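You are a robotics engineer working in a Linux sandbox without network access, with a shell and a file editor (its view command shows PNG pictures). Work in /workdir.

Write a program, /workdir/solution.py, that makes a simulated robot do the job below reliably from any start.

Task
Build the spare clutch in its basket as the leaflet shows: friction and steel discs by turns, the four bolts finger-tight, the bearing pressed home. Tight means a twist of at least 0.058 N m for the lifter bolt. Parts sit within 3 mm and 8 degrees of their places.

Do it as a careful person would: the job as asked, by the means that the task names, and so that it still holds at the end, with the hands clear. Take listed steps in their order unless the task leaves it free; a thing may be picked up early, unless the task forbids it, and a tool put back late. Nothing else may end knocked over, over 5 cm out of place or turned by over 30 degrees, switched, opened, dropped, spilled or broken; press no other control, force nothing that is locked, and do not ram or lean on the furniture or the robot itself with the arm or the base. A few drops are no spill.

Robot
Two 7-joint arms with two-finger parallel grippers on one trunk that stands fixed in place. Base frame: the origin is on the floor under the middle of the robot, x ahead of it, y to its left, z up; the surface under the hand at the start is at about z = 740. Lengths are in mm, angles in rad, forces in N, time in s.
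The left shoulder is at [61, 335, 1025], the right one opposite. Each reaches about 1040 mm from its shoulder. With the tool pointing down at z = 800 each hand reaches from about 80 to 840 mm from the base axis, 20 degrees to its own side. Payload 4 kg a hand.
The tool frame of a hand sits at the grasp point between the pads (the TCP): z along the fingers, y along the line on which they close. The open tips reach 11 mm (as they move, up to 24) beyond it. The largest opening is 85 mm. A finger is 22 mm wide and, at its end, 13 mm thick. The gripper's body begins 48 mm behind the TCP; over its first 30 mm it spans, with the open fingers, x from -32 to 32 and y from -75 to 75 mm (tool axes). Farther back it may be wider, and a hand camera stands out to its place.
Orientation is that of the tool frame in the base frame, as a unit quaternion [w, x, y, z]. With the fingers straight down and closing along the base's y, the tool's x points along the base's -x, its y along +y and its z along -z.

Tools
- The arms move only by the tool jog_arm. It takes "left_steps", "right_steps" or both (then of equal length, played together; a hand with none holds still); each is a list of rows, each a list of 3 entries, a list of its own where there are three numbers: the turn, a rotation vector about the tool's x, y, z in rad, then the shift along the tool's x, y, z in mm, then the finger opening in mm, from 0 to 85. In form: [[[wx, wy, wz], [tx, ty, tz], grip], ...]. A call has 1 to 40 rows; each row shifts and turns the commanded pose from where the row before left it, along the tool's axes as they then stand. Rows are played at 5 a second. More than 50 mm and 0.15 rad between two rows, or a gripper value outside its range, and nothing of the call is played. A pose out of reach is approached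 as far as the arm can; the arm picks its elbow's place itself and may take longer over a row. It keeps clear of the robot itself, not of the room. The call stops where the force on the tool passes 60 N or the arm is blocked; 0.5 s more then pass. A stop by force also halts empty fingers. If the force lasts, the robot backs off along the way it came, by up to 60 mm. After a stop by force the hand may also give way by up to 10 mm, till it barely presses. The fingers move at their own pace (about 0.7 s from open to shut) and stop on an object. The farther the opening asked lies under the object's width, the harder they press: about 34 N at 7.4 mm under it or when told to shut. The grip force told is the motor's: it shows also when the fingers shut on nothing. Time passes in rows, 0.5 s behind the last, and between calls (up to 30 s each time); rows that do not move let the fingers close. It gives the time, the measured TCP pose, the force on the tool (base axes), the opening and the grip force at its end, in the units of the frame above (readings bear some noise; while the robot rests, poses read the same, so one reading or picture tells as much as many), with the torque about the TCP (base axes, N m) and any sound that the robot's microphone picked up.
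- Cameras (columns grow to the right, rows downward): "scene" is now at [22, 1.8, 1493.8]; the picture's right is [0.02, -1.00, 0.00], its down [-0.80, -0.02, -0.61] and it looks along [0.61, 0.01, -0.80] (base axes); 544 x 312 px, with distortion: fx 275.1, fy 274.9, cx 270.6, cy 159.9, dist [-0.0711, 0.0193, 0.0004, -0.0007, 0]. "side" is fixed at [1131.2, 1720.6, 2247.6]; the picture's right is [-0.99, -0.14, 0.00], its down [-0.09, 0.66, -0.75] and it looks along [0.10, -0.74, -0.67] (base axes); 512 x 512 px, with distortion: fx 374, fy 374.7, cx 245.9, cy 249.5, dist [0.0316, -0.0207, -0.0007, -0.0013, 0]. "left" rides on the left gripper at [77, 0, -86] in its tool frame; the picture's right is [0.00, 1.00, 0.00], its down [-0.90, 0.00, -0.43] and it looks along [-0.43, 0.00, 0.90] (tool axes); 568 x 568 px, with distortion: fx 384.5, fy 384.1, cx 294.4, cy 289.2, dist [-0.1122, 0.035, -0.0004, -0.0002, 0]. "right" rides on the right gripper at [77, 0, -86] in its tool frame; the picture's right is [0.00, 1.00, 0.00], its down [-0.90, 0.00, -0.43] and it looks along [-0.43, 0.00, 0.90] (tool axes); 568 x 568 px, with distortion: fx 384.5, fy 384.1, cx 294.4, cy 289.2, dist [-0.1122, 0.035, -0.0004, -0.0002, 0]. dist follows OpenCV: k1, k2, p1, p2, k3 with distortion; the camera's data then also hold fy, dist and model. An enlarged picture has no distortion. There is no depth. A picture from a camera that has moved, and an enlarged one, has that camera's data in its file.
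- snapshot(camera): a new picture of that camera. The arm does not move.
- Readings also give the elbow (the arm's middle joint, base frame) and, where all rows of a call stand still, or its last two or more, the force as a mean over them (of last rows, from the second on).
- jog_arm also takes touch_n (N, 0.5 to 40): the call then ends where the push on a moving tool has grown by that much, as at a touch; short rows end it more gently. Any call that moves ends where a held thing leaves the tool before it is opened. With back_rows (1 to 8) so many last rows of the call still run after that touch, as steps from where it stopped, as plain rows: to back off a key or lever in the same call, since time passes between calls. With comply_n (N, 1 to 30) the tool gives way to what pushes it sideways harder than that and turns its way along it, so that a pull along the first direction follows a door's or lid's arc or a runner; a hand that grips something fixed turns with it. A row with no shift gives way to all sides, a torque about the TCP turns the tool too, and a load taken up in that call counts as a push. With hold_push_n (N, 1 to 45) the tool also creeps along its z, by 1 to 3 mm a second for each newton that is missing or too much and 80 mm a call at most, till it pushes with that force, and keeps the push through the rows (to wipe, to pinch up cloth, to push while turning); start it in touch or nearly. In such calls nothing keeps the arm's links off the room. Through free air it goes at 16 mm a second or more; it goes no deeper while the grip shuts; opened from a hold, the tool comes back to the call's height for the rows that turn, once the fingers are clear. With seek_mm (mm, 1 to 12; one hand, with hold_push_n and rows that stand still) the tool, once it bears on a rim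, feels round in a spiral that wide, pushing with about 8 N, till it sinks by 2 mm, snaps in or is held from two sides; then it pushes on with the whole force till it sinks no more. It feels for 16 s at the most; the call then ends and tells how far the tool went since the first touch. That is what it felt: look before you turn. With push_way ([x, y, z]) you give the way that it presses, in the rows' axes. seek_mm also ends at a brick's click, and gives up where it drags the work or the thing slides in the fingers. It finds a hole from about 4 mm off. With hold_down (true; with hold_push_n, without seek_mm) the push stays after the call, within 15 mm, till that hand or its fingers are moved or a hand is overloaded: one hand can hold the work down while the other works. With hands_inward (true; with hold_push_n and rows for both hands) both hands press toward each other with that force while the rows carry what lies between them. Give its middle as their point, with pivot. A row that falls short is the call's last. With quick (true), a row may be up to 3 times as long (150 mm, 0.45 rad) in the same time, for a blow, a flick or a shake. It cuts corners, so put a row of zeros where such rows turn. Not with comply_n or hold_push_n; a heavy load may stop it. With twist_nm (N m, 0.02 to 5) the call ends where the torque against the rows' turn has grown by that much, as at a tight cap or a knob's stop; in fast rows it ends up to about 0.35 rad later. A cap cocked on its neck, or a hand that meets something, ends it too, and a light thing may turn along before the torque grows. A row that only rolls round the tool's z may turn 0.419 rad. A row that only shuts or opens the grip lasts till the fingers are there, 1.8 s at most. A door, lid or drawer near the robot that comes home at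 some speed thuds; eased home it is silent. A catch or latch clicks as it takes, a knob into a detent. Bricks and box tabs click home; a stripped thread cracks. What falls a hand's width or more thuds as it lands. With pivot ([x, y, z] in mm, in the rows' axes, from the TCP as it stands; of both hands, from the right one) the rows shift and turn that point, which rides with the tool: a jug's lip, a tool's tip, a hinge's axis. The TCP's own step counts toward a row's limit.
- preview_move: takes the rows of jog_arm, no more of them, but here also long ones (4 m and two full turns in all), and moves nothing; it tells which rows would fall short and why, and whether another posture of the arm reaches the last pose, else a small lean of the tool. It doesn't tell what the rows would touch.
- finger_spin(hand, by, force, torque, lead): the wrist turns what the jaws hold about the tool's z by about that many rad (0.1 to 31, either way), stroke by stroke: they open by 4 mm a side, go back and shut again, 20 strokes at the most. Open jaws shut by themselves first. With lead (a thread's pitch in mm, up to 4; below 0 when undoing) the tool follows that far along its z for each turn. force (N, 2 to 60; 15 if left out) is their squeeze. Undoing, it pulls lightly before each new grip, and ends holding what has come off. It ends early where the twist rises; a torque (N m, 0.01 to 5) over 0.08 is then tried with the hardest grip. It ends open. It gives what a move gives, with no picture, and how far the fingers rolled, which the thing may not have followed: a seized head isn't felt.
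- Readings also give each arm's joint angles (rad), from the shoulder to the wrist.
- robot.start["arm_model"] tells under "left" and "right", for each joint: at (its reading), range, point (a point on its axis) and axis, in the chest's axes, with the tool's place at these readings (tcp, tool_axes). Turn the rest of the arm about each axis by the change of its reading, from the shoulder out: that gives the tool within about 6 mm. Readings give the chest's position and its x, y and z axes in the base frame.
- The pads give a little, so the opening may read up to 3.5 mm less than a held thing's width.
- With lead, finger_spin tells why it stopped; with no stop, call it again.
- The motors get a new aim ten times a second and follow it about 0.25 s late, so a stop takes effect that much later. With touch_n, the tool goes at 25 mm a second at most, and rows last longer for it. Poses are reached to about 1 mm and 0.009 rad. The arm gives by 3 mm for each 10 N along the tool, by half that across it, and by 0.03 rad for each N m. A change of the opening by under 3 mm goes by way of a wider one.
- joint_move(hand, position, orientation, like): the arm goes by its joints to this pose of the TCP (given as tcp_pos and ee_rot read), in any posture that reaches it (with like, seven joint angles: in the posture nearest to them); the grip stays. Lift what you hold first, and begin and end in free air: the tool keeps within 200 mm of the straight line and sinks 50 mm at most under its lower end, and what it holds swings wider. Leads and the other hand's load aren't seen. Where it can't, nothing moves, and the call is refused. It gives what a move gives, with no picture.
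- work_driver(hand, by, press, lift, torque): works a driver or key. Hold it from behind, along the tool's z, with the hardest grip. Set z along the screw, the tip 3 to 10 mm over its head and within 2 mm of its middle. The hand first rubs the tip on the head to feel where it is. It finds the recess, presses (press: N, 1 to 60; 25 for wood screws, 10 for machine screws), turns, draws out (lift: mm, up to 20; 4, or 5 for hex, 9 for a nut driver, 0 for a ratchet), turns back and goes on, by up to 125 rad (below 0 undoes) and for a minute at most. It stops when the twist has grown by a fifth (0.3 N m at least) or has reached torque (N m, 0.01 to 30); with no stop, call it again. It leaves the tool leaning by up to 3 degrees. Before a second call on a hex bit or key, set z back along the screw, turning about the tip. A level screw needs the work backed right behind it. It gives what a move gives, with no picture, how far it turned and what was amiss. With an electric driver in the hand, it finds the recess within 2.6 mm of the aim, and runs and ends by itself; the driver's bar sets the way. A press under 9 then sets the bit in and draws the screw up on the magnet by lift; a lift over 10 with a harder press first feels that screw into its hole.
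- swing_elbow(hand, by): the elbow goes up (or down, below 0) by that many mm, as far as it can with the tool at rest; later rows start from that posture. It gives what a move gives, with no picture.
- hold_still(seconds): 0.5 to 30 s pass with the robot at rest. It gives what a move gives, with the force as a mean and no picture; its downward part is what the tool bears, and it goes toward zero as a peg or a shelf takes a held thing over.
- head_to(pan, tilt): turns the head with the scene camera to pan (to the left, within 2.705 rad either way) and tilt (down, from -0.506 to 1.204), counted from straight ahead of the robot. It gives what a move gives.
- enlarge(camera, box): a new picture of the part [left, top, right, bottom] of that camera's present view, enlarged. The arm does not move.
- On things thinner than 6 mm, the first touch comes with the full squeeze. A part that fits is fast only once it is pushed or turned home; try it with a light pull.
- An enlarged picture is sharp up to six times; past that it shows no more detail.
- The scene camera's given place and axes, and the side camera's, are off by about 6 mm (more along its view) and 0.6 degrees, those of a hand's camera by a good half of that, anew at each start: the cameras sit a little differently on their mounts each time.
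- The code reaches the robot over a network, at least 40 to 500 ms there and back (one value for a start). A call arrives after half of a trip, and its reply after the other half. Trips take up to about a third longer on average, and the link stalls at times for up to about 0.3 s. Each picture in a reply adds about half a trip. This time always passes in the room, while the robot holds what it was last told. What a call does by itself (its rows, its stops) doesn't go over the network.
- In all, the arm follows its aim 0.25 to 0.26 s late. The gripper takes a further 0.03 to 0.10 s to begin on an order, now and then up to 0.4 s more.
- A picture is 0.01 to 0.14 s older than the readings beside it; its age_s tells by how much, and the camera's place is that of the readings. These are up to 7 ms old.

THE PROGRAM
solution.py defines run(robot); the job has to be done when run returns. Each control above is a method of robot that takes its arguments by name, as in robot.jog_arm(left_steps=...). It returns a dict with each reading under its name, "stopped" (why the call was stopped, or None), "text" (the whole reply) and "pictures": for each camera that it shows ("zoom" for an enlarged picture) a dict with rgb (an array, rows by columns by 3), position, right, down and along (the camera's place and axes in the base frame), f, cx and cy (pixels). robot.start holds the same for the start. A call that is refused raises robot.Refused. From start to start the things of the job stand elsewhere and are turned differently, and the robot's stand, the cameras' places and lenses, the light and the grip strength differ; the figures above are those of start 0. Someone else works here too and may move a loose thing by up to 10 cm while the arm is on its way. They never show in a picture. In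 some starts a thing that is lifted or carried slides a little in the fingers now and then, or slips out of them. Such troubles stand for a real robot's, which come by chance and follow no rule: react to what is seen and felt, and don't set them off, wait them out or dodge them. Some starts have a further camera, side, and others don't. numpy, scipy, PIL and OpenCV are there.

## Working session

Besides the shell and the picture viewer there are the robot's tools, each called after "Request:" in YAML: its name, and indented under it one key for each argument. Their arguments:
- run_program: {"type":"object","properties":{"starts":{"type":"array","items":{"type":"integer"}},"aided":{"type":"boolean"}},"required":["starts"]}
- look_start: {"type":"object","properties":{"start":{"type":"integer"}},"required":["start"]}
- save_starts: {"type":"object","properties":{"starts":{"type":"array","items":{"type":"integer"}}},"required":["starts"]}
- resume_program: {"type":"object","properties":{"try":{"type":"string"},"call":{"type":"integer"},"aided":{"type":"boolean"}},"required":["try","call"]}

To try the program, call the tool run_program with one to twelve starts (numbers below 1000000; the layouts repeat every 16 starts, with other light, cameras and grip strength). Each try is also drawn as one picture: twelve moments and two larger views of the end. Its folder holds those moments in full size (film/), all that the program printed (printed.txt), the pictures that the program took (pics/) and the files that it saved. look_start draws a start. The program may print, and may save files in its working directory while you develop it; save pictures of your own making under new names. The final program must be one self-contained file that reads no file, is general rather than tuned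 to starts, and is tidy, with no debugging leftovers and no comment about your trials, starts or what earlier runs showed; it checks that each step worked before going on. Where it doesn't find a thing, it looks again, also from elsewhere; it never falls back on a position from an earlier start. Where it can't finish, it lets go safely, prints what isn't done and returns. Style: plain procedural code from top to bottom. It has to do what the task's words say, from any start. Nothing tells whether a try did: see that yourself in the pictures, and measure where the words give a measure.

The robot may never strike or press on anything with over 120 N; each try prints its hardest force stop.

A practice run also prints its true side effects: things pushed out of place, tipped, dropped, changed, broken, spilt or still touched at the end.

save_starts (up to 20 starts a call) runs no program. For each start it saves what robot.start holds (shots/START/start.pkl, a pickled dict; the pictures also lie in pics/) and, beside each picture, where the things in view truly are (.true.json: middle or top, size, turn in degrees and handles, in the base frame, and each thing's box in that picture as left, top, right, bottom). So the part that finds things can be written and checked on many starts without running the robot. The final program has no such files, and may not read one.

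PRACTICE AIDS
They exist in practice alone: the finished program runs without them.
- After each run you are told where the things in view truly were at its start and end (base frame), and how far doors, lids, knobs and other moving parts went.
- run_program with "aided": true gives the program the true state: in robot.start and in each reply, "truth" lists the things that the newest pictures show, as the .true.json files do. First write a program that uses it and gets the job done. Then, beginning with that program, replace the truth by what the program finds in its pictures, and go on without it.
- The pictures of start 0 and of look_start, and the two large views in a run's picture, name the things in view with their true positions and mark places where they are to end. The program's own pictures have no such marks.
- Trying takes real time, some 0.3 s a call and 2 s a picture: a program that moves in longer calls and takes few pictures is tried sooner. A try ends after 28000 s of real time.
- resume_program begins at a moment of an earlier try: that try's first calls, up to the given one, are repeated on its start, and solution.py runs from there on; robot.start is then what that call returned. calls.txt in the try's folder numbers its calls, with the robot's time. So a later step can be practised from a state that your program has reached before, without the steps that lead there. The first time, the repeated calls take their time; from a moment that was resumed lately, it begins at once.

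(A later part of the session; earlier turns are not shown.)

```bash
cd /workdir; cat src/60_grasp.py src/50_look.py
```

```text
# ---------------------------------------------------------------- taking and setting

ASIDES = np.vstack([[0, 0], [0, 0], circle(1.3, corners=6)[[0, 3, 1, 4, 2, 5]], circle(2.6, corners=9)])


def turns_of(part):
    """The turns about its axis with which the part fits its seat."""
    return np.array([turn('z', yaw) for yaw in range(0, 360, 15 if part is BOLT else part['period'])])


def alike_poses(part, pose):
    """All the poses in which the part would look as it does in this one.

    A round part that leans, and a bolt, which rolls as it is squeezed, count as turned so that their y is level.
    """
    if part['period'] in (15, 60) and 15 < lean(pose) < 165:
        pose = pose @ turn('z', np.degrees(np.arctan2(pose[2, 1], pose[2, 0])))
    ends = [pose, pose @ shift(z=part['shape']['height']) @ DOWN][:1 + ('two_ended' in part)]
    return np.array([end @ turn('z', yaw) for end in ends for yaw in range(0, 360, part['period'])])


def seating_efforts(hand, part, grip, tools, around):
    """What the tool poses that seat the part cost, where letting go from lower down is worth more."""
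    tools = np.vstack([lifted(tools, part['drop']), lifted(tools, max(part['drop'] - 14, 0))])
    high, low = efforts(hand, tools, hand_balls(grip['release']), around, 55).reshape(2, -1)
    return np.minimum(high + 10, low) + 100 * barred(hand, tools[:len(low)])


def choose_grip(thing, grips, seat=None):
    """The hand, the one of the grips and the tool's pose on the part that suit the thing as it lies, and its seat."""
    part, least, choice = thing['part'], np.inf, None
    first, poses = hand_for(thing['pose'][:3, 3]), alike_poses(part, thing['pose'])
    for hand in sorted(HANDS, key=lambda hand: hand != first):
        around = obstacles(hand, but=thing)
        for grip in sorted(grips, key=lambda grip: grip['cost']):
            cost = grip['cost'] + 30 * (hand != first)
            if cost > least:
                break
            tools = poses @ grip['tool']
            tools = tools[np.abs(tools[:, 2, 1]) < 0.6]
            if not len(tools) or lean(thing['pose']) > grip['steepest']:
                continue
            balls = np.vstack([hand_balls(grip['opening']), hand_balls(grip['width'])])
            taking = efforts(hand, tools, balls, around, 55)
            taking += np.minimum(0.3 * np.hypot(*(tools - tool_pose(hand))[:, :2, 3].T), 5)
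            taking += 80 * np.maximum(np.abs(tools[:, 2, 1]) - 0.2, 0) + 100 * barred(hand, tools)
            if seat is not None and cost + taking.min() < least:
                cost += seating_efforts(hand, part, grip, seat @ turns_of(part) @ grip['tool'], around).min()
            if cost + taking.min() < least:
                least, choice = cost + taking.min(), (hand, grip, inverse(thing['pose']) @ tools[taking.argmin()])
    if not choice:
        raise NoGrip(f'no hand can get at the {part["name"]}')
    return choice


def open_to(hand, opening):
    if state['grip'][hand] != opening:
        jog(hand, opening=opening)


def shut_on(hand, grip):
    """Shuts the fingers by stages, so that they meet the part slowly."""
    stages = [grip['width'] + 5, grip['width'] + 1.5, grip['width'] - 2.5, 0]
    call('jog_arm', **{hand + '_steps': [[[0, 0, 0], [0, 0, 0], float(opening)] for opening in stages]})
    state['grip'][hand], state['release'] = 0, grip['opening']


def hover(hand, thing, grip, hold, frame=0):
    """Brings the open hand over the thing and takes a picture of it, at least frame in radius."""
    travel(hand, lifted(thing['pose'] @ hold, 45))
    open_to(hand, grip['opening'])
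    return picture_of(hand, middle_of(thing['part'], thing['pose']), max(thing['part']['shape']['radius'] + 14, frame))


def size_up(thing, grips, seat):
    """Hovers over the thing and measures it until the hand stands ready for the grip that suits it best."""
    part = thing['part']
    hand, grip, hold = choose_grip(thing, grips, seat)
    for _ in range(3):
        views, planned = thing['views'] + [hover(hand, thing, grip, hold)], thing['pose'] @ hold
        pose, support = best_turn(part, thing['pose'], views, UPRIGHT if lean(thing['pose']) < 1 else FREE, 3)
        if support < 0.36:
            raise Trouble(f'the {part["name"]} is not where it was')
        thing['pose'], hovering = pose, hand
        hand, grip, hold = choose_grip(thing, grips, seat)
        change = inverse(planned) @ pose @ hold
        if hand == hovering and np.linalg.norm(change[:3, 3]) < 25 and np.linalg.norm(rotation_vector(change)) < 0.7:
            open_to(hand, grip['opening'])
            return hand, grip, hold
    raise Trouble(f'the {part["name"]} looks different each time')


def close_in(hand, goal):
    """Lowers the fingers straight down to the goal, feeling their way; near the table, till they touch it."""
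    settle(hand, placed(goal, np.r_[goal[:2, 3], max(state['aim'][hand][2, 3], goal[2, 3] + 15)]))
    if jog(hand, lifted(goal, 5), pace=4.5, touch_n=6):
        raise Trouble('the fingers have met something')
    if lowest(goal, hand_balls(opening_of(hand))) < 1.6:
        jog(hand, lifted(goal, -3), pace=1, touch_n=3)
    elif jog(hand, goal, pace=1.5, touch_n=4):
        rise(hand, 0.4)
    elif apart(tool_pose(hand), goal) > 0.7:
        settle(hand, goal)


def pick(thing, grips, seat=None):
    """Takes hold of the thing by one of the grips, so that it can be set in the seat.  Returns the hand."""
    hand, grip, hold = size_up(thing, grips, seat)
    close_in(hand, thing['pose'] @ hold)
    shut_on(hand, grip)
    width = opening_of(hand)
    if width < 2 or seat is not None and abs(width - grip['width']) > 3:
        state['barred'][hand].append(tool_pose(hand))
        raise Trouble(f'the fingers hold {width:.0f} mm instead of {grip["width"]:.0f} mm')
    x, _, z = (inverse(tool_pose(hand)) @ thing['pose'] @ hold)[:3, 3]
    forget(thing)
    state['held'][hand] = {'part': thing['part'], 'grip': grip, 'in hand': shift(x, 0, z) @ inverse(grip['tool'])}
    return hand


def holding(hand):
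    return hand in state['held'] and opening_of(hand) > 2


def put_aside(hand):
    """Lays the held part on a free place of the table, near the robot and as nearly upright as can be."""
    held, around = state['held'][hand], obstacles(hand)
    part, handy = held['part'], shift(450, 120 if hand == 'left' else -200)
    room = ring(range(0, int(part['shape']['radius']) + 30, 8), [8], 16)
    spots = np.array([state['bench'] @ shift(x, y) for x in range(-70, 200, 30) for y in range(-450, 451, 30)])
    spots = spots[clearances(spots, np.c_[room, np.full(len(room), 6)], around).min(1) > 0]
    poses = [spot @ lie @ turn('z', yaw) for spot in sorted(spots, key=lambda spot: apart(spot, handy))[:20:4]
             for yaw in range(0, 360, 30) for lie in part['lies'][::2] + part.get('props', [])]
    if not poses:
        raise Trouble(f'there is no room for the {part["name"]}')
    tools = lifted(np.array(poses), 10) @ inverse(held['in hand'])
    costs = efforts(hand, tools, hand_balls(state['release']), around, 55)
    costs += [0.3 * (lean(pose) + 180 - lean(tool)) + pose[2, 3] for pose, tool in zip(poses, tools)]
    travel_to_best(hand, tools, costs)
    lay_down(hand)


def lay_down(hand):
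    """Lowers the hand until it or what it holds touches something, and lets go."""
    height = state['aim'][hand][2, 3] - state['bench'][2, 3]
    jog(hand, lifted(state['aim'][hand], -height), pace=3, touch_n=4)
    let_go(hand, state['release'])


def check_hold(hand, view):
    """Finds how the held part sits between the fingers by now.

    One view hardly tells how far off a small part is, so such a part is taken to have slid straight down, if that fits.
    """
    held = state['held'][hand]
    part, (down_x, _, down_z) = held['part'], -view['tool'][2, :3]
    pads = shift(z=tip_reach(opening_of(hand)) - 3) @ turn('y', np.degrees(np.arctan2(down_x, down_z)))

    def fitted(spread, start=0, doubt=0.0, spin=0):
        def in_hand(move):
            return pads @ screw(move) @ inverse(pads) @ held['in hand'] @ turn('z', spin)

        def in_camera(move, view):
            return inverse(camera_of(view)) @ view['tool'] @ in_hand(move)

        move, support = fit_edges(part['shape'], [view], in_camera, np.array(spread), np.geomspace(2.5, 0.35, 7), start)
        return in_hand(move) @ turn('z', -spin), support[0] - doubt

    fits = [fitted((0.8, 0.7, 1.5, 0.02, 0.03, 0.03), spin=spin) for spin in ((0, 20, 40) if part is BOLT else (0,))]
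    wider = [(3, 0.58, 0.08)] if part['shape']['radius'] > 20 else [(0.7, 0.58, 0.14), (3, 0.4, 0.14)]
    for aside, enough, doubt in wider:
        if best_of(fits)[1] < enough:
            fits += [fitted((aside, 0.7, 5, 0.07, 0.2, 0.1), np.array([x * aside, 0, z, 0, tilt, 0]), doubt)
                     for x in (-1.3, 0, 1.3) for z in (-3, 1, 5) for tilt in (-0.2, 0, 0.2)]
    in_hand, support = best_of(fits)
    if support < 0.33 or opening_of(hand) < held['grip']['width'] - 4:
        raise Trouble(f'the {part["name"]} has slipped')
    held['in hand'] = in_hand


def upright(pose, level):
    return shift(*pose[:2, 3], level) @ turn('z', heading(pose))


def follow(base, view):
    """Measures again where the base lies and how it is turned; all that is on the shaft goes with it."""
    if base['part'] is BASKET:
        return
    pose, support = refine(base['part'], base['pose'], [view], (0.7, 0.7, 0.3, 0.002, 0.002, 0.06), 2)
    if support < 0.42 and base['part'] is not PLATE:
        turned, better = best_turn(base['part'], base['pose'], [view], (3, 3, 0.3, 0.002, 0.002, 0.1), 12)
        if better > max(support + 0.12, 0.45):
            pose, support = turned, better
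    if support > 0.3:
        move_clutch(upright(pose, base['pose'][2, 3]) @ inverse(base['pose']))


def move_clutch(change):
    for thing in state['built'][1:]:
        thing['pose'] = change @ thing['pose']


def line_up(hand, base, offset):
    """Brings the held part over its seat and measures both.  Returns the tool's pose that would seat it."""
    held = state['held'][hand]
    part, radius = held['part'], held['part']['shape']['radius']
    goal = base['pose'] @ offset @ inverse(held['in hand'])
    for _ in range(3):
        travel(hand, goal)
        middle = middle_of(part, tool_pose(hand) @ held['in hand'])
        view = picture_of(hand, middle - [0, 0, 8 * (radius < 20)], max(radius + 18, 52))
        check_hold(hand, view)
        if radius < 40:
            hide(view, moved(view['tool'] @ held['in hand'], hull_of(part, 1)))
            follow(base, view)
        planned, goal = goal, base['pose'] @ offset @ inverse(held['in hand'])
        if np.abs(goal - planned)[:3, 3].max() < 5 and np.linalg.norm(rotation_vector(inverse(planned) @ goal)) < 0.1:
            return goal
    raise Trouble(f'the {part["name"]} does not keep still in the fingers')


def set_down(hand, base, offset):
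    """Lowers the held part into its seat, which lies at this offset from the base, and lets go of it there.

    A part that catches feels for its way or comes down again a little aside.  A bolt does only the latter,
    as it would drag the loose lifter plate off the springs.
    """
    held, around = state['held'][hand], obstacles(hand)
    part, grip = held['part'], held['grip']
    offsets, balls = offset @ turns_of(part), hand_balls(grip['release'])
    costs = seating_efforts(hand, part, grip, base['pose'] @ offsets @ grip['tool'], around)
    offset = offsets[travel_to_best(hand, base['pose'] @ offsets @ inverse(held['in hand']), costs)]
    entry = part['entry'] - (inverse(state['bench']) @ base['pose'] @ offset)[2, 3]
    for attempt, aside in enumerate(ASIDES):
        goal = shift(*aside) @ line_up(hand, base, offset)
        heights = np.arange(0, part['drop'] + 0.1, 0.25)
        free = clearances(np.array([lifted(goal, height) for height in heights]), balls, around).min(1) > 0.7
        early = max(heights[free.argmax()] if free.any() else part['drop'], min(entry - 6, part['drop'] - 14))
        settle(hand, lifted(goal, max(entry, early) + 5))
        touched = jog(hand, lifted(goal, early if early else -2.5), pace=1.5, touch_n=5)
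        if not holding(hand):
            raise Trouble(f'the {part["name"]} has slipped')
        caught = touched and tool_pose(hand)[2, 3] - goal[2, 3] > part['drop'] + 2
        if caught and part is not BOLT and attempt % 2 == 0:
            bear_down(hand, 8, 3, seek_mm=3)
        proud = tool_pose(hand)[2, 3] - goal[2, 3]
        if proud < part['drop'] + 2:
            if touched and early:
                rise(hand, max(early - proud, 0.8))
            let_go(hand, grip['release'])
            return
    raise Trouble(f'the {part["name"]} does not go into its seat')


def let_go(hand, opening):
    state['held'].pop(hand, None)
    jog(hand, opening=opening)


def recover():
    """After trouble: lays down what the hand at work still holds, and leaves its fingers open."""
    hand = state['active']
    if hand in state['held']:
        call('hold_still', seconds=1)
    try:
        if holding(hand):
            put_aside(hand)
    except Trouble as trouble:
        print(f'Letting go here: {trouble}.')
        if holding(hand):
            lay_down(hand)
    if state['grip'][hand] == 0:
        let_go(hand, state['release'])


# ---------------------------------------------------------------- looking

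TABLE = 740
EYE = shift(77, 0, -86) @ turn('y', -25.46) @ turn('z', 90)
ROUND_TOUR = (260, 12), (260, 35), (340, 12), (260, 35), (240, 25), (195, 25), (300, 25), (280, 35), (210, 15)


def picture_of(hand, point, radius):
    """An enlarged view of a ball from the hand's camera, with the fingers masked out."""
    tool, whole = tool_pose(hand), state['whole'][hand]
    x, y, depth = moved(inverse(tool @ EYE @ state['mount'].get(hand, np.eye(4))), point)
    squeeze = 1 + whole['dist'][0] * min((x * x + y * y) / depth ** 2, 1)
    size = np.array(whole['rgb'].shape[1::-1])
    half = np.clip(radius * whole['f'] / depth, size[0] / 12, size.min() / 2)
    middle = np.clip(np.array([x, y]) / depth * squeeze * whole['f'] + [whole['cx'], whole['cy']], half, size - half)
    reply = call('enlarge', camera=hand, box=[int(edge) for edge in (*(middle - half), *(middle + half))])
    view = view_of(reply['pictures']['zoom'], hand)
    view.update(told=shift(*state['bias'][hand]) @ view['told'], tool=tool_pose(hand), opening=opening_of(hand))
    mask_fingers(view)
    return view


def box(pose, xs, ys, zs):
    return moved(pose, [(x, y, z) for x in xs for y in ys for z in zs])


def hide(view, corners):
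    """Masks the solid with these corners out of the view."""
    corners = moved(inverse(camera_of(view)), corners)
    points = np.linspace(corners[:, None], corners[None], 12).reshape(-1, 3)
    spots = np.rint(pixels(view, points[points[:, 2] > 20])).astype(np.int32)
    if len(spots):
        cv2.fillConvexPoly(view['clear'], cv2.convexHull(spots), 0)


def mask_fingers(view):
    half, tip, grow = view['opening'] / 2, tip_reach(view['opening']), 0.8 if view['hand'] in state['mount'] else 8
    for side in (-1, 1):
        for wide, inner, outer, low, high in ((11, 0, 7.5, 0, -38), (11, 5, 13.5, -6, -38), (20, -2, 45, -38, -80)):
            across = side * (half + inner - grow), side * (half + outer + grow)
            hide(view, box(view['tool'], (-wide - grow, wide + grow), across, (tip + low + grow, tip + high)))


def viewpoint(point, distance, yaw, tilt):
    """The tool pose that has the point at this distance in the part of its picture that the fingers leave free."""
    tool = turn('z', yaw) @ DOWN @ turn('y', tilt)
    return placed(tool, point - moved(tool @ EYE @ turn('x', 13), [0, 0, distance]))


def look(hand, point, radius, distance, unlike=(), slant=12):
    """Takes the hand's camera to where it sees the point at about this slant, and not as the views in unlike do."""
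    poses = [viewpoint(point, distance, yaw, tilt) for yaw in range(0, 360, 15) for tilt in range(-40, 51, 10)]
    sights = np.array([(pose @ EYE)[:3, 3] - point for pose in poses]) / distance
    cost = efforts(hand, poses, hand_balls(opening_of(hand)) + [0, 0, 0, 12], airspace(hand))
    cost += 0.4 * np.abs(np.degrees(np.arccos(sights[:, 2])) - slant) + [0.1 * (180 - lean(pose)) for pose in poses]
    for view in unlike:
        sight = camera_of(view)[:3, 3] - point
        cost += 30 * np.exp(-((sights - sight / np.linalg.norm(sight)) ** 2).sum(1) / 0.3 ** 2)
        cost += [6 * pose[:3, 0] @ view['tool'][:3, 0] for pose in poses]
    travel_to_best(hand, poses, cost)
    return picture_of(hand, point, radius)


def locate_basket():
    """Finds the basket roughly in the first pictures or, failing that, in more from the head."""
    pictures, matches = state['whole'], []
    places = [[shift(x, y, TABLE) @ turn('z', yaw) for yaw in (-12, 0, 12)]
              for x in range(300, 800, 140) for y in range(-280, 281, 140)]
    for pan, tilt in ((0, 0.75), (0.4, 0.95), (-0.4, 0.95), (0, 1.15), (0, 0.92)):
        for view in map(view_of, pictures.values()):
            matches += [best_matches(BASKET, [view], poses, 75, 3)[0] for poses in places]
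        score, pose = max(matches, key=lambda match: match[0])
        if score > 1:
            break
        call('head_to', pan=pan, tilt=tilt)
        pictures = call('snapshot', camera='scene')['pictures']
    if score < 0.75:
        raise Trouble('the basket is not to be seen')
    state.update(bench=pose, built=[dict(part=BASKET, pose=pose)], last=pose[:3, 3])
    return state['built'][0]


def solve_mount(hand, views):
    """Finds how the hand's camera sits on its mount, and where the basket is, from views of it from all sides."""
    guess, spread = state['bench'], np.array([5, 5, 7, 0.01, 0.01, 0.01, 20, 20, 10, 0.1])
    starts = [guess @ shift(z=z) @ turn('z', yaw) for z in (-12, -6, 0, 6, 12) for yaw in range(-8, 9, 4)]
    seen = [inverse(view['told']) @ best_matches(BASKET, [view], starts, 35, 1.5)[0][1] for view in views]
    marks = ring([90], [6], 4)

    def bench_at(unknowns):
        return guess @ screw([*unknowns[6:9], 0, 0, unknowns[9]])

    def in_camera(unknowns, view):
        return inverse(view['told'] @ screw(unknowns)) @ bench_at(unknowns)

    def misses(unknowns):
        return np.r_[unknowns, np.ravel([pixels(view, moved(in_camera(unknowns * spread, view), marks))
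                                         - pixels(view, moved(pose, marks)) for view, pose in zip(views, seen)]) / 4]

    rough = spread * least_squares(misses, np.zeros(10), loss='soft_l1').x
    unknowns, support = fit_edges(BASKET['shape'], views, in_camera, spread, (4, 4, 3, 2, 1.5, 1, 0.7, 0.5, 0.5), rough)
    return screw(unknowns), bench_at(unknowns), np.sort(support)[1]


def calibrate(hand):
    """Looks at the basket from several sides to learn how the hand's camera sits.

    The first hand to do so fixes the bench frame; the other one's readings are brought into line with it.
    """
    views = []
    for distance, slant in ROUND_TOUR:
        views.append(look(hand, moved(state['bench'], [0, 0, 15]), 115, distance, views, slant))
        if len(views) >= 6:
            mount, bench, support = solve_mount(hand, views[-6:])
            if support > 0.42:
                break
    else:
        raise Trouble(f'the {hand} camera does not make out the basket')
    if state['mount']:
        state['bias'][hand] = state['bench'][:3, 3] - bench[:3, 3]
        state['aim'][hand] = shift(*state['bias'][hand]) @ state['aim'][hand]
        bench = state['bench'] @ turn('z', heading(inverse(state['bench']) @ bench) / 2)
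    state['bench'] = state['built'][0]['pose'] = bench
    state['mount'][hand] = mount
```

```bash
cd /workdir; cat src/25_parts.py; cat tools/devtail.py; cat tools/testtail.py; cat tools/resume.sh
```

```text
# ---------------------------------------------------------------- the parts

def ring(radii, levels, corners=36):
    return np.vstack([np.c_[circle(radius, corners=corners), np.full(corners, level)]
                      for radius in radii for level in levels])


def resting(middle, period, step, *ways):
    """Poses of a part at rest, for ways given as (height of its middle, lean, degrees between headings)."""
    return [shift(z=height) @ turn('z', toward) @ turn('y', slope) @ turn('z', yaw) @ shift(z=-middle)
            for height, slope, between in ways for toward in range(0, 360, between) for yaw in range(0, period, step)]


def tumbled(middle, period, step, slopes, between):
    """Poses of a part with its middle at the origin that lean every way by these slopes."""
    counts = [max(1, round(360 * np.sin(np.radians(slope)) / between)) for slope in slopes]
    return resting(middle, period, step, *[(0, slope, -(-360 // count)) for slope, count in zip(slopes, counts)])


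def tip_reach(opening):
    """How far the fingertips stand out beyond the TCP."""
    return np.sqrt(57 ** 2 - (opening / 2 - 6) ** 2) - 33


def grips(widths, tips, tilts, slides=(0,), rises=(0,), yaws=(0,), climb=0, sinks=(0,), cost=0, steepest=180):
    """Ways to hold a part, with the openings (holding, taking, letting go) in widths.

    The fingertips' middle is at one of the poses in tips, turned by a yaw about the part's axis or raised a little.
    The hand is tilted about the line on which it closes, which makes the tips climb, slid along the pads and sunk in.
    The grips serve for a part that leans by no more than steepest.
    """
    width, opening, release = widths
    return [dict(width=width, opening=opening, release=release, steepest=steepest,
                 cost=cost + 0.25 * abs(tilt) + 0.8 * abs(slide) + 0.3 * abs(yaw) + 2 * rise ** 2 - sink,
                 tool=turn('z', yaw) @ tip @ shift(z=rise + climb * np.tan(np.radians(abs(tilt))))
                 @ DOWN @ turn('y', tilt) @ shift(slide, 0, sink - tip_reach(width)))
            for tip in tips for tilt in either_way(*tilts) for slide in either_way(*slides)
            for yaw in either_way(*yaws) for rise in rises for sink in sinks]


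def either_way(*amounts):
    return sorted({*amounts, *(-amount for amount in amounts)}, key=abs)


def at_posts(radius, bottom, top):
    return [(circle(radius, x, y, 24), bottom, top) for x, y in POSTS]


POSTS = circle(27, corners=4, first=45)
TILTS, SLIDES = (0, 12, 24, 36, 48), (0, 3.5, 7)
RED, ORANGE, SEAL, GOLD, BLUE = (1, -0.27), (1, -0.02), (1, -0.17), (1, 0.34), (-1, 0.0)
LEAFLET = shift(243) @ turn('y', 29)
FOOT = np.array([[70, -75], [70, 75], [-70, 75], [-70, -75]])
LOBE = np.vstack([[[21, 0]], circle(9.45, *POSTS[0], corners=24, first=-22.5)[:10]])
CENTRE_LAYERS = (circle(52), 11, 13.7), (circle(39.1), 0, 4), (circle(13.2), 0, 24), (circle(8.6), 0, 0)
ON_RACK = (13, 0, 360), (1, 0, 360), (8, 9, 45)

# What is known of each part:
#   shape, tint, paint   its edges, its colour and the points that show the colour
#   glimpse, sure        the score that is worth a closer look, and the support that shows it in its seat
#   lies, tumbles        the poses in which it may lie on the table, and those in which it may land elsewhere
#   props                leaning poses from which it tips over right side up
#   tubes                (x, y, inner, outer, bottom, top) that fill it, as an obstacle
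#   period, two_ended    the degrees after which it looks the same, and whether it does so upside down
#   grips, makeshifts    the ways to hold it for its seat, and further ones that will do to move it aside
#   entry, drop          the height over the bench at which it enters, and how far over its seat it may be let go
#   play, lean           how far beside its seat and how slanted it may end
BASKET = dict(
    shape=shape_of((FOOT, 0, 6), (circle(66), 0, 30), (circle(60), 0, 60), (circle(52), 0, 38),
                   (circle(8.25), 0, 57.5), (circle(6.7), 0, 59.5),
                   *[(circle(5.7, x, y, 6, 30), 0, 10.7) for x in (-59, 59) for y in (-64, 64)], dull=(1, 2, 3)),
    tint=RED, paint=np.array([[x, y, 6] for x in range(-66, 67, 6) for y in range(-72, 73, 6) if np.hypot(x, y) > 72]),
    tubes=[(0, 0, 0, 67, 0, 38), (0, 0, 54, 59, 0, 60), (0, 0, 0, 8.3, 0, 60)])
PLATE = dict(
    name='four-post plate',
    shape=shape_of((circle(52), 0, 5), (circle(8.6), 0, 0), *at_posts(5.5, 0, 40), *at_posts(3, 0, 25)),
    tint=None, paint=ring([48], [5]), glimpse=0.3, sure=0.55,
    lies=resting(20, 90, 6, (20, 0, 360)), tumbles=tumbled(20, 90, 23, (0, 10, 20, 30), 11),
    tubes=[(0, 0, 0, 52, 0, 5)] + [(x, y, 0, 5.5, 0, 40) for x, y in POSTS], period=90,
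    grips=grips((65, 78, 72), [shift(z=22) @ turn('z', 45)], TILTS[:4]),
    makeshifts=grips((49, 80, 70), [shift(z=22)], TILTS, yaws=(0, 15, 30)),
    entry=60, drop=0, play=2.4, lean=2.5)
FRICTION = dict(
    name='friction disc', shape=shape_of((toothed(53, 58, 11, 8), 0, 3), (circle(43.1), 0, 0)),
    tint=ORANGE, paint=ring([46, 50], [3]), glimpse=0.8, sure=0.42,
    lies=resting(1.5, 45, 9, *ON_RACK), tumbles=tumbled(1.5, 45, 23, range(0, 61, 10), 11),
    tubes=[(0, 0, 43, 58, 0, 3)], period=45,
    grips=grips((15, 24, 21), [shift(0, y, -4) for y in (-50, 50)], (0, 8, 16, 24), rises=(0, 2, 4.2),
                yaws=(0, 4, 8, 12), climb=-4),
    makeshifts=grips((12, 26, 22), [shift(0, y, 0) for y in (-49, 49)], TILTS, yaws=(0, 11, 22), sinks=(1, 4)),
    entry=60, drop=26, play=2.4, lean=2.5)
STEEL = dict(
    name='steel disc', shape=shape_of((circle(53), 0, 1.6), (circle(42.5), 0, 0)),
    tint=None, paint=ring([48], [1.6]), glimpse=0.3, sure=0.42,
    lies=resting(0.8, 15, 15, *ON_RACK), tumbles=tumbled(0.8, 15, 15, range(0, 61, 7), 8),
    tubes=[(0, 0, 42.5, 53, 0, 1.6)], period=15,
    grips=grips((10.7, 21, 17), [shift(0, y, -3) for y in (-47.5, 47.5)], (0, 6, 12, 18), rises=(0, 1.6, 3.2),
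                yaws=(0, 5), climb=-4),
    makeshifts=grips((10.7, 21, 17), [shift(0, y, 0) for y in (-47.5, 47.5)], TILTS[2:], sinks=(1, 4)),
    entry=60, drop=22, play=2.4, lean=2.5)
CENTRE = dict(
    name='clutch centre', shape=shape_of(*CENTRE_LAYERS, *at_posts(6.25, 0, 0)),
    tint=None, paint=ring([46], [14]), glimpse=0.3, sure=0.55,
    lies=resting(12, 90, 6, (12, 0, 360)), tumbles=tumbled(12, 90, 23, range(0, 61, 10), 11),
    tubes=[(0, 0, 0, 52, 0, 4), (0, 0, 39, 52, 0, 14), (0, 0, 0, 13.2, 0, 24)], period=90,
    grips=grips((26.5, 42, 34), [shift(z=10)], TILTS[:4], SLIDES, climb=5),
    makeshifts=grips((26.5, 38, 34), [shift(z=12)], TILTS, yaws=(0, 15, 30, 45), climb=5),
    entry=78, drop=3, play=2.4, lean=2.5)
CORE = dict(shape=shape_of(*CENTRE_LAYERS, *at_posts(5.5, 0, 34), *at_posts(3, 0, 19)), tubes=[], period=90)
SPRING = dict(
    name='spring', shape=shape_of((circle(8.85, corners=36), 0, 32), (circle(6.4, corners=36), 0, 0)),
    tint=BLUE, paint=ring([7.5], [4, 12, 20, 28], 12), glimpse=0.8, sure=0.42,
    lies=resting(16, 15, 15, (16, 0, 360), (9, 90, 10)), tumbles=tumbled(16, 15, 15, range(0, 91, 15), 15),
    tubes=[(0, 0, 0, 9, 0, 32)], period=15, two_ended=True,
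    grips=grips((17.5, 32, 24), [shift(z=22)], TILTS, SLIDES, (0, 2.5))
    + grips((17.5, 28, 24), [shift(z=26)], (60, 75, 90), sinks=(4, 7), cost=12),
    makeshifts=grips((17.5, 24, 24), [shift(z=z) for z in (16, 24, 32)], range(0, 91, 15), sinks=(3, 6)),
    entry=78, drop=14, play=2.4, lean=7)
LIFTER = dict(
    name='lifter plate',
    shape=shape_of((repeated(LOBE, 4), 5, 9), (circle(17), 0, 9), (circle(14.9), 0, 3), (circle(10), 0, 0),
                   *at_posts(3.45, 0, 0)),
    tint=GOLD, paint=np.vstack([ring([18], [9], 16), ring([33], [9], 8)[1::2]]), glimpse=0.8, sure=0.68,
    lies=resting(4.5, 90, 6, (4.5, 0, 360), (4.5, 180, 360)), props=resting(4.5, 90, 45, (30, 45, 30), (34, 60, 30)),
    tumbles=tumbled(4.5, 90, 15, (0, 15, 30, 45, 135, 150, 165, 180), 16),
    tubes=[(0, 0, 0, 18, 0, 9)] + [(k * x, k * y, 0, r, 5, 9) for x, y in POSTS for k, r in ((1, 9.5), (0.6, 13))],
    period=90,
    grips=grips((51.3, 66, 60), [shift(z=2.5)], (0, 6, 12))
    + grips((72, 84, 80), [shift(z=3.5) @ turn('z', 45)], TILTS, SLIDES, climb=3, cost=6),
    makeshifts=grips((71, 84, 80), [shift(z=3.5) @ turn('z', 45)], (*TILTS, 60), SLIDES, yaws=(0, 8), climb=3)
    + grips((49, 66, 60), [shift(z=3.5)], TILTS, SLIDES, yaws=(0, 15), climb=3, cost=40)
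    + grips((72, 84, 80), [shift(z=7) @ DOWN @ turn('z', 45)], (60,), (10,), sinks=(3,), cost=20),
    entry=80, drop=1, play=1.4, lean=3.5)
BOLT = dict(
    name='bolt', shape=shape_of((circle(6.4, corners=36), 11.6, 13.1), (circle(5.65, corners=6), 11.6, 21.3),
                                (circle(2.95, corners=24), 0, 21.3)),
    tint='dark', paint=ring([3.5], [13, 16, 19], 8), glimpse=0.6, sure=0.42,
    lies=resting(13, 60, 15, (13, 0, 360))
    + resting(13, 60, 30, (12, 27, 30), (6.5, 73, 12), (6.3, 99, 12), (8.3, 180, 360)),
    tumbles=tumbled(10.6, 60, 60, range(0, 181, 20), 18),
    tubes=[(0, 0, 0, 6.4, 0, 13.1), (0, 0, 0, 5.7, 0, 21.3)], period=60,
    grips=grips((10, 24, 18), [shift(z=13.8)], TILTS, SLIDES, (0, 2.5), (0, 15, 30), climb=3.5, steepest=65)
    + grips((10, 24, 18), [shift(z=25.7)], (73, 82, 90), sinks=(3, 5, 7), cost=-20)
    + grips((10, 24, 18), [shift(z=25.7)], (90,), sinks=(1.5,), cost=-8),
    makeshifts=grips((10, 20, 18), [shift(z=z) for z in (6, 16, 24)], range(0, 151, 15), yaws=(0, 20), sinks=(3,))
    + grips((10, 17, 17), [shift(z=z) for z in (4, 17)], range(45, 136, 15), (8,), yaws=(0, 20), sinks=(2,), cost=20),
    entry=84, drop=1.5, play=2.4, lean=12)
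BEARING = dict(
    name='bearing',
    shape=shape_of((circle(13.8), 0, 8), (circle(11.5), 0, 7.7), (circle(8.2), 0, 8), (circle(6), 0, 0)),
    tint=SEAL, paint=ring([9.8], [8], 24), glimpse=0.8, sure=0.42,
    lies=resting(4, 15, 15, (4, 0, 360)), tumbles=tumbled(4, 15, 15, range(0, 91, 15), 15),
    tubes=[(0, 0, 0, 14, 0, 8)], period=15, two_ended=True,
    grips=grips((27, 42, 34), [shift(z=2.5)], TILTS, SLIDES, climb=3),
    makeshifts=grips((27, 36, 34), [shift(z=z) for z in (4, 8)], range(0, 91, 15), SLIDES, sinks=(3,)),
    entry=84, drop=2, play=2.4, lean=25)
PARTS = CENTRE, PLATE, FRICTION, STEEL, LIFTER, SPRING, BEARING, BOLT

# ================= development only
import pickle as _pk, time as _tm, traceback as _tb, io as _io, base64 as _b64, zlib as _zl, builtins as _bi
np.set_printoptions(precision=2,suppress=True,linewidth=200)
_LOG=open('log.txt','w'); _N=[0,0]; TRUTH={}; RESUME=None
_KINDS=dict(BASKET=BASKET,PLATE=PLATE,FRICTION=FRICTION,STEEL=STEEL,CENTRE=CENTRE,CORE=CORE,SPRING=SPRING,LIFTER=LIFTER,BOLT=BOLT,BEARING=BEARING)
def kind(part): return next((k for k,v in _KINDS.items() if v is part),'?')
def log(*a): _bi.print(*a,file=_LOG,flush=True)
_PN=[0]
def print(*a):
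    log('PRINT',*a); _PN[0]+=1
    if _PN[0]<6 or str(a[0]).startswith(('Stopped','The clutch','The hand')): _bi.print('%.0f'%state['now']['time_s'],*a)
def ps(P): return '(%.1f %.1f %.1f h%.1f l%.1f)'%(*P[:3,3],heading(P) if P[2,2]>0 else heading(P@DOWN),lean(P))
def pt(P): return '(%.1f %.1f %.1f h%.0f l%.1f)'%(*P[:3,3],heading(P@DOWN),180-lean(P))
_TN=dict(PLATE='four-post',FRICTION='friction',STEEL='steel',CENTRE='centre',CORE='centre',SPRING='spring',LIFTER='lifter plate',BOLT='bolt',BEARING='bearing',BASKET='basket')
def tr(part,pose):
    c=[t for t in TRUTH.get('last') or [] if _TN[kind(part)] in t['name']]
    if not c: return ''
    m=middle_of(part,pose); t=min(c,key=lambda t:np.linalg.norm(m-t['centre']))
    return 'T[%s z%s y%s t%s]'%(np.round(m-t['centre'],1)[:2],t['foot_top_z'],t['yaw'],t['tilt'])
_call=call
def call(control,**a):
    _N[0]+=1
    try: r=_call(control,**a)
    except Exception as e:
        log('  ',_N[0],control,'EXC',e); raise
    h=a.get('hand') or a.get('camera') or ('left' if 'left_steps' in a else 'right')
    if h in HANDS and control!='enlarge':
        e=''
        if control=='joint_move': e=' e%s'%(np.array(r[h+'_tcp_pos'])-a['position']).round(1)+(' DQ%.2f'%np.abs(angles_of(h)-a['like']).max() if np.abs(angles_of(h)-a['like']).max()>0.1 else '')
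        log('    %d %.0f %s %s %s w%.1f/%.0f F%s%s %s %s %s'%(_N[0],r['time_s'],{'jog_arm':'jog','joint_move':'jm'}.get(control,control),h[0],pt(tool_pose(h)),r[h+'_grip_width'],r[h+'_grasp_force'],np.array(r[h+'_force']).round(0).astype(int),e,('STOP '+r['stopped'][:130].split(';')[0]) if r['stopped'] else '',('HEARD %s'%r['heard']) if r.get('heard') else '',('rolled %s/%s M%s'%(r.get('fingers rolled'),r.get('strokes'),r[h+'_moment'])) if control=='finger_spin' else ''))
        if 'hold_push_n' in a or (control=='finger_spin' and r['stopped']): log('    EXTRA',{k:v for k,v in r.items() if k not in state['robot'].start and k not in('text','pictures','truth')},r['stopped'])
    T=r.get('truth')
    if T: TRUTH['last']=T['things'] if isinstance(T,dict) else T
    if 'pictures' in r and r['pictures']: TRUTH['pic']=r['pictures']
    return r
class _P(_pk.Pickler):
    def persistent_id(s,o):
        if isinstance(o,dict):
            if 'image' in o and 'lens' in o: return 'view'
            for k,v in _KINDS.items():
                if v is o: return k
        if o is state.get('robot'): return 'view'
class _U(_pk.Unpickler):
    def persistent_load(s,k): return _KINDS.get(k)
def dumps(o):
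    b=_io.BytesIO(); _P(b,4).dump(o); return b.getvalue()
def loads(b): return _U(_io.BytesIO(b)).load()
def small_state():
    s={k:v for k,v in state.items() if k not in('now','whole')}
    s['now']={k:v for k,v in state['now'].items() if k not in('pictures','truth','text','arm_model')}
    s['whole']={h:dict(state['whole'][h],rgb=np.zeros(state['whole'][h]['rgb'].shape[:2]+(0,))) for h in HANDS}
    return s
_picture_of=picture_of
def picture_of(hand,point,radius):
    v=_picture_of(hand,point,radius); _N[1]+=1; v['n']=_N[1]
    p=dict(TRUTH['pic']['zoom']); rgb=p.pop('rgb'); cv2.imwrite('v%03d.png'%_N[1],rgb[:,:,::-1],[cv2.IMWRITE_PNG_COMPRESSION,1])
    open('v%03d.pkl'%_N[1],'wb').write(dumps(dict(pic=p,hand=hand,tool=v['tool'],opening=v['opening'],point=point,radius=radius,truth=TRUTH.get('last'),state=small_state(),by=[f.name for f in _tb.extract_stack() if f.name not in('w','picture_of')][-3:])))
    log('    %d pic v%03d'%(_N[0],_N[1])); return v
_DEPTH=[0]; _RET=[]; _POS=[0]; _QUIET=[0]
def _wrap(name,before=None,after=None,top=False,quiet=False):
    f=globals().get(name)
    if f is None: return
    def w(*a,**k):
        outer=top and _DEPTH[0]==0
        if outer:
            _POS[0]+=1
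            if _POS[0]<=len(_RET): return _RET[_POS[0]-1]
            if name not in('survey','look','follow','locate_basket'):
                open('ck%04d.pkl'%_N[0],'wb').write(dumps((small_state(),_RET,_N)))
                log('== call %d t%.0f cpu%.0f %s %s'%(_N[0],state['now']['time_s'],_tm.process_time(),name,kind(a[0]) if name=='install' else ''))
        if before and not _QUIET[0]: log('  '+name,before(*a,**k))
        _DEPTH[0]+=top; _QUIET[0]+=quiet
        try: r=f(*a,**k)
        except Trouble as e:
            if not getattr(e,'seen',0): e.seen=1; log('  TROUBLE in',name,e)
            raise
        finally: _DEPTH[0]-=top; _QUIET[0]-=quiet
        if after and not _QUIET[0]: log('  '+name,'->',after(r,*a,**k))
        if outer: _RET.append(r)
        return r
    globals()[name]=w
def _g(grip): return 'w%.0f c%.1f'%(grip['width'],grip['cost'])
_wrap('calibrate',after=lambda r,h:(h,ps(state['bench']),state['mount'][h][:3,3],state['bias'][h]),top=True)
_wrap('solve_mount',after=lambda r,*a:'%s %.2f'%(ps(r[1]),r[2]))
_wrap('locate_basket',after=lambda r,*a:ps(r['pose']),top=True)
_wrap('survey',top=True)
_wrap('notice',quiet=True,after=lambda r,v,*a,**k:' '.join('%s%s%.2f'%(kind(t['part'])[:3],ps(t['pose']),t['merit']) for t in state['things'] if t['views'][0] is v)+' | %d'%len(state['things'])+' hints '+' '.join('%s(%.0f %.0f)%.2f'%(kind(t['part'])[:3],*t['pose'][:2,3],t['merit']) for t in state['hints'] if t['views'][0] is v))
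_wrap('find',after=lambda r,p,*a,**k:'%s %s %s'%(kind(p),ps(r['pose']),tr(p,r['pose'])))
_wrap('closer',quiet=True,after=lambda r,p,*a,**k:'%s %s %.2f %s'%(kind(p),ps(r[0]),r[1],tr(p,r[0])))
_wrap('best_turn',quiet=True,after=lambda r,p,*a,**k:'%s %s %.2f %s'%(kind(p),ps(r[0]),r[1],tr(p,r[0])))
_wrap('refine',after=lambda r,p,q,*a,**k:'%s %s from %s %.2f %s'%(kind(p),ps(r[0]),ps(q),r[1],tr(p,r[0])))
_wrap('likeness',after=lambda r,p,*a,**k:'%s %.2f'%(kind(p),r))
_wrap('choose_grip',after=lambda r,t,*a,**k:'%s %s %s'%(r[0],_g(r[1]),pt(t['pose']@r[2])))
_HS=[]
_fit_edges=fit_edges
def fit_edges(*a,**k):
    r=_fit_edges(*a,**k); _HS.append(r); del _HS[:-40]; return r
def _hb(h,v): _HS.clear(); return ps(v['tool']@state['held'][h]['in hand'])
def _ha(r,h,v):
    P=v['tool']@state['held'][h]['in hand']; return '%s %s %s'%(ps(P),' '.join('%s%.2f'%(np.r_[m[:3],np.degrees(m[3:6])].round(1),s[0]) for m,s in _HS[:2]+sorted(_HS[2:],key=lambda f:-f[1][0])[:1]),tr(state['held'][h]['part'],P))
_wrap('check_hold',before=_hb,after=_ha)
_wrap('pick',after=lambda r,*a,**k:r)
_wrap('set_down'); _wrap('line_up',after=lambda r,*a:pt(r))
_wrap('hunt',quiet=True,after=lambda r,p,*a,**k:'%s %s %.2f %s'%(kind(p),ps(r[0]),r[1],tr(p,r[0])) if r[0] is not None else None)
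_wrap('put_aside',before=lambda h:h)
_wrap('seated',after=lambda r,p,b,o,*a,**k:('%s %s seat %s in=%s %s'%(kind(p),ps(r['pose']),ps(b['pose']@o),in_seat(p,r['pose'],b['pose']@o),tr(p,r['pose'])) if r else None))
for _n in ('install','tighten','true_up','press_home','final_check'): _wrap(_n,top=True)
for _n in ('travel','recover','close_in','size_up'): _wrap(_n)
_wrap('look',top=True); _wrap('follow',top=True)
_begin=begin
def begin(robot):
    if RESUME is None: return _begin(robot)
    s,ret,n=loads(_zl.decompress(_b64.b64decode(RESUME)))
    state.update(s); state['robot']=robot; state['built']=[t for t in state['built'] if t['part'] is not CORE]
    state['now'].update({k:v for k,v in robot.start.items()}); _RET[:]=ret; _N[:]=n
_run=run
def run(robot):
    try: _run(robot)
    except Exception: log(_tb.format_exc()); _bi.print(_tb.format_exc()[-600:])
    log('END',state['now']['time_s'],state['now'].get('hardest press of base, trunk or arm so far'),'cpu',_tm.process_time())

# ================= test harness, development only
_RNG=[]; _CNT=[0]; _ERR=[np.zeros(2)]
def _rng():
    if not _RNG:
        seed=int(abs(state['robot'].start['left_tcp_pos'][0]*1000+state['robot'].start['right_tcp_pos'][1]*10)); _RNG.extend([np.random.default_rng(seed),seed%4]); log('SUBSET',_RNG[1])
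    return _RNG[0]
_true_up,_press_home,_line_up,_install=true_up,press_home,line_up,install
def true_up(lifter,wanted):
    R=_rng(); n=_CNT[0]; _CNT[0]+=1
    if _RNG[1]==0 and n==0: log('DISPLACE'); _true_up(lifter,wanted@shift(*R.uniform(-1.5,1.5,2))@turn('z',R.choice([-11,11])))
    if _RNG[1]==1 and n==4: log('DISPLACE'); _true_up(lifter,wanted@turn('z',7))
    _true_up(lifter,wanted); log('TRUED',ps(lifter['pose']),tr(LIFTER,lifter['pose']))
def install(part,base,offset):
    R=_rng(); a=R.uniform(0,6.28); _ERR[0]=np.r_[np.cos(a),np.sin(a)]*R.uniform(1.3,2.6)*(part is BOLT and _RNG[1]>=2 and R.random()<0.5)
    if _ERR[0].any(): log('AIM ERROR',_ERR[0])
    return _install(part,base,offset)
def line_up(*a): return shift(*_ERR[0])@_line_up(*a)
def _mz(hand):
    return np.mean([call('hold_still',seconds=0.5)[hand+'_moment'][2] for _ in range(7)])
def press_home(bearing,lifter):
    _press_home(bearing,lifter)
    if _RNG[1] not in (0,2): return
    for k,bolt in enumerate([t for t in state['built'] if t['part'] is BOLT][:2]):
        hand,grip,hold=choose_grip(bolt,BOLT['grips'][:1]); v=hover(hand,bolt,grip,hold,55); follow(lifter,v)
        pose,_=best_turn(BOLT,bolt['pose'],[v],(0.5,0.5,0.5,0.01,0.01,0.2)); bolt['pose']=upright(pose,bolt['pose'][2,3])
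        hand,grip,hold=choose_grip(bolt,BOLT['grips'][:1]); travel(hand,lifted(bolt['pose']@hold,30)); close_in(hand,bolt['pose']@hold)
        out=['zero %.3f'%_mz(hand),tr(BOLT,bolt['pose'])]; shut_on(hand,grip); way=1 if k==0 else -1
        for step in range(6):
            out.append('%.1f:%.3f'%(heading(tool_pose(hand)@DOWN),_mz(hand)))
            jog(hand,state['aim'][hand]@turn('z',way*2.5))
        let_go(hand,20); rise(hand,50); picture_of(hand,middle_of(BOLT,bolt['pose']),55)
        log('TWIST','tighter' if way>0 else 'looser',*out,tr(BOLT,bolt['pose']))
#!/bin/sh
# usage: resume.sh runs/NNN/ckXXXX.pkl
cd /workdir; python -c "
import sys,zlib,base64
print('RESUME=%r'%base64.b64encode(zlib.compress(open(sys.argv[1],'rb').read())).decode())" $1 > out/resume_tail.py
tools/build.sh tools/devtail.py out/resume_tail.py
```

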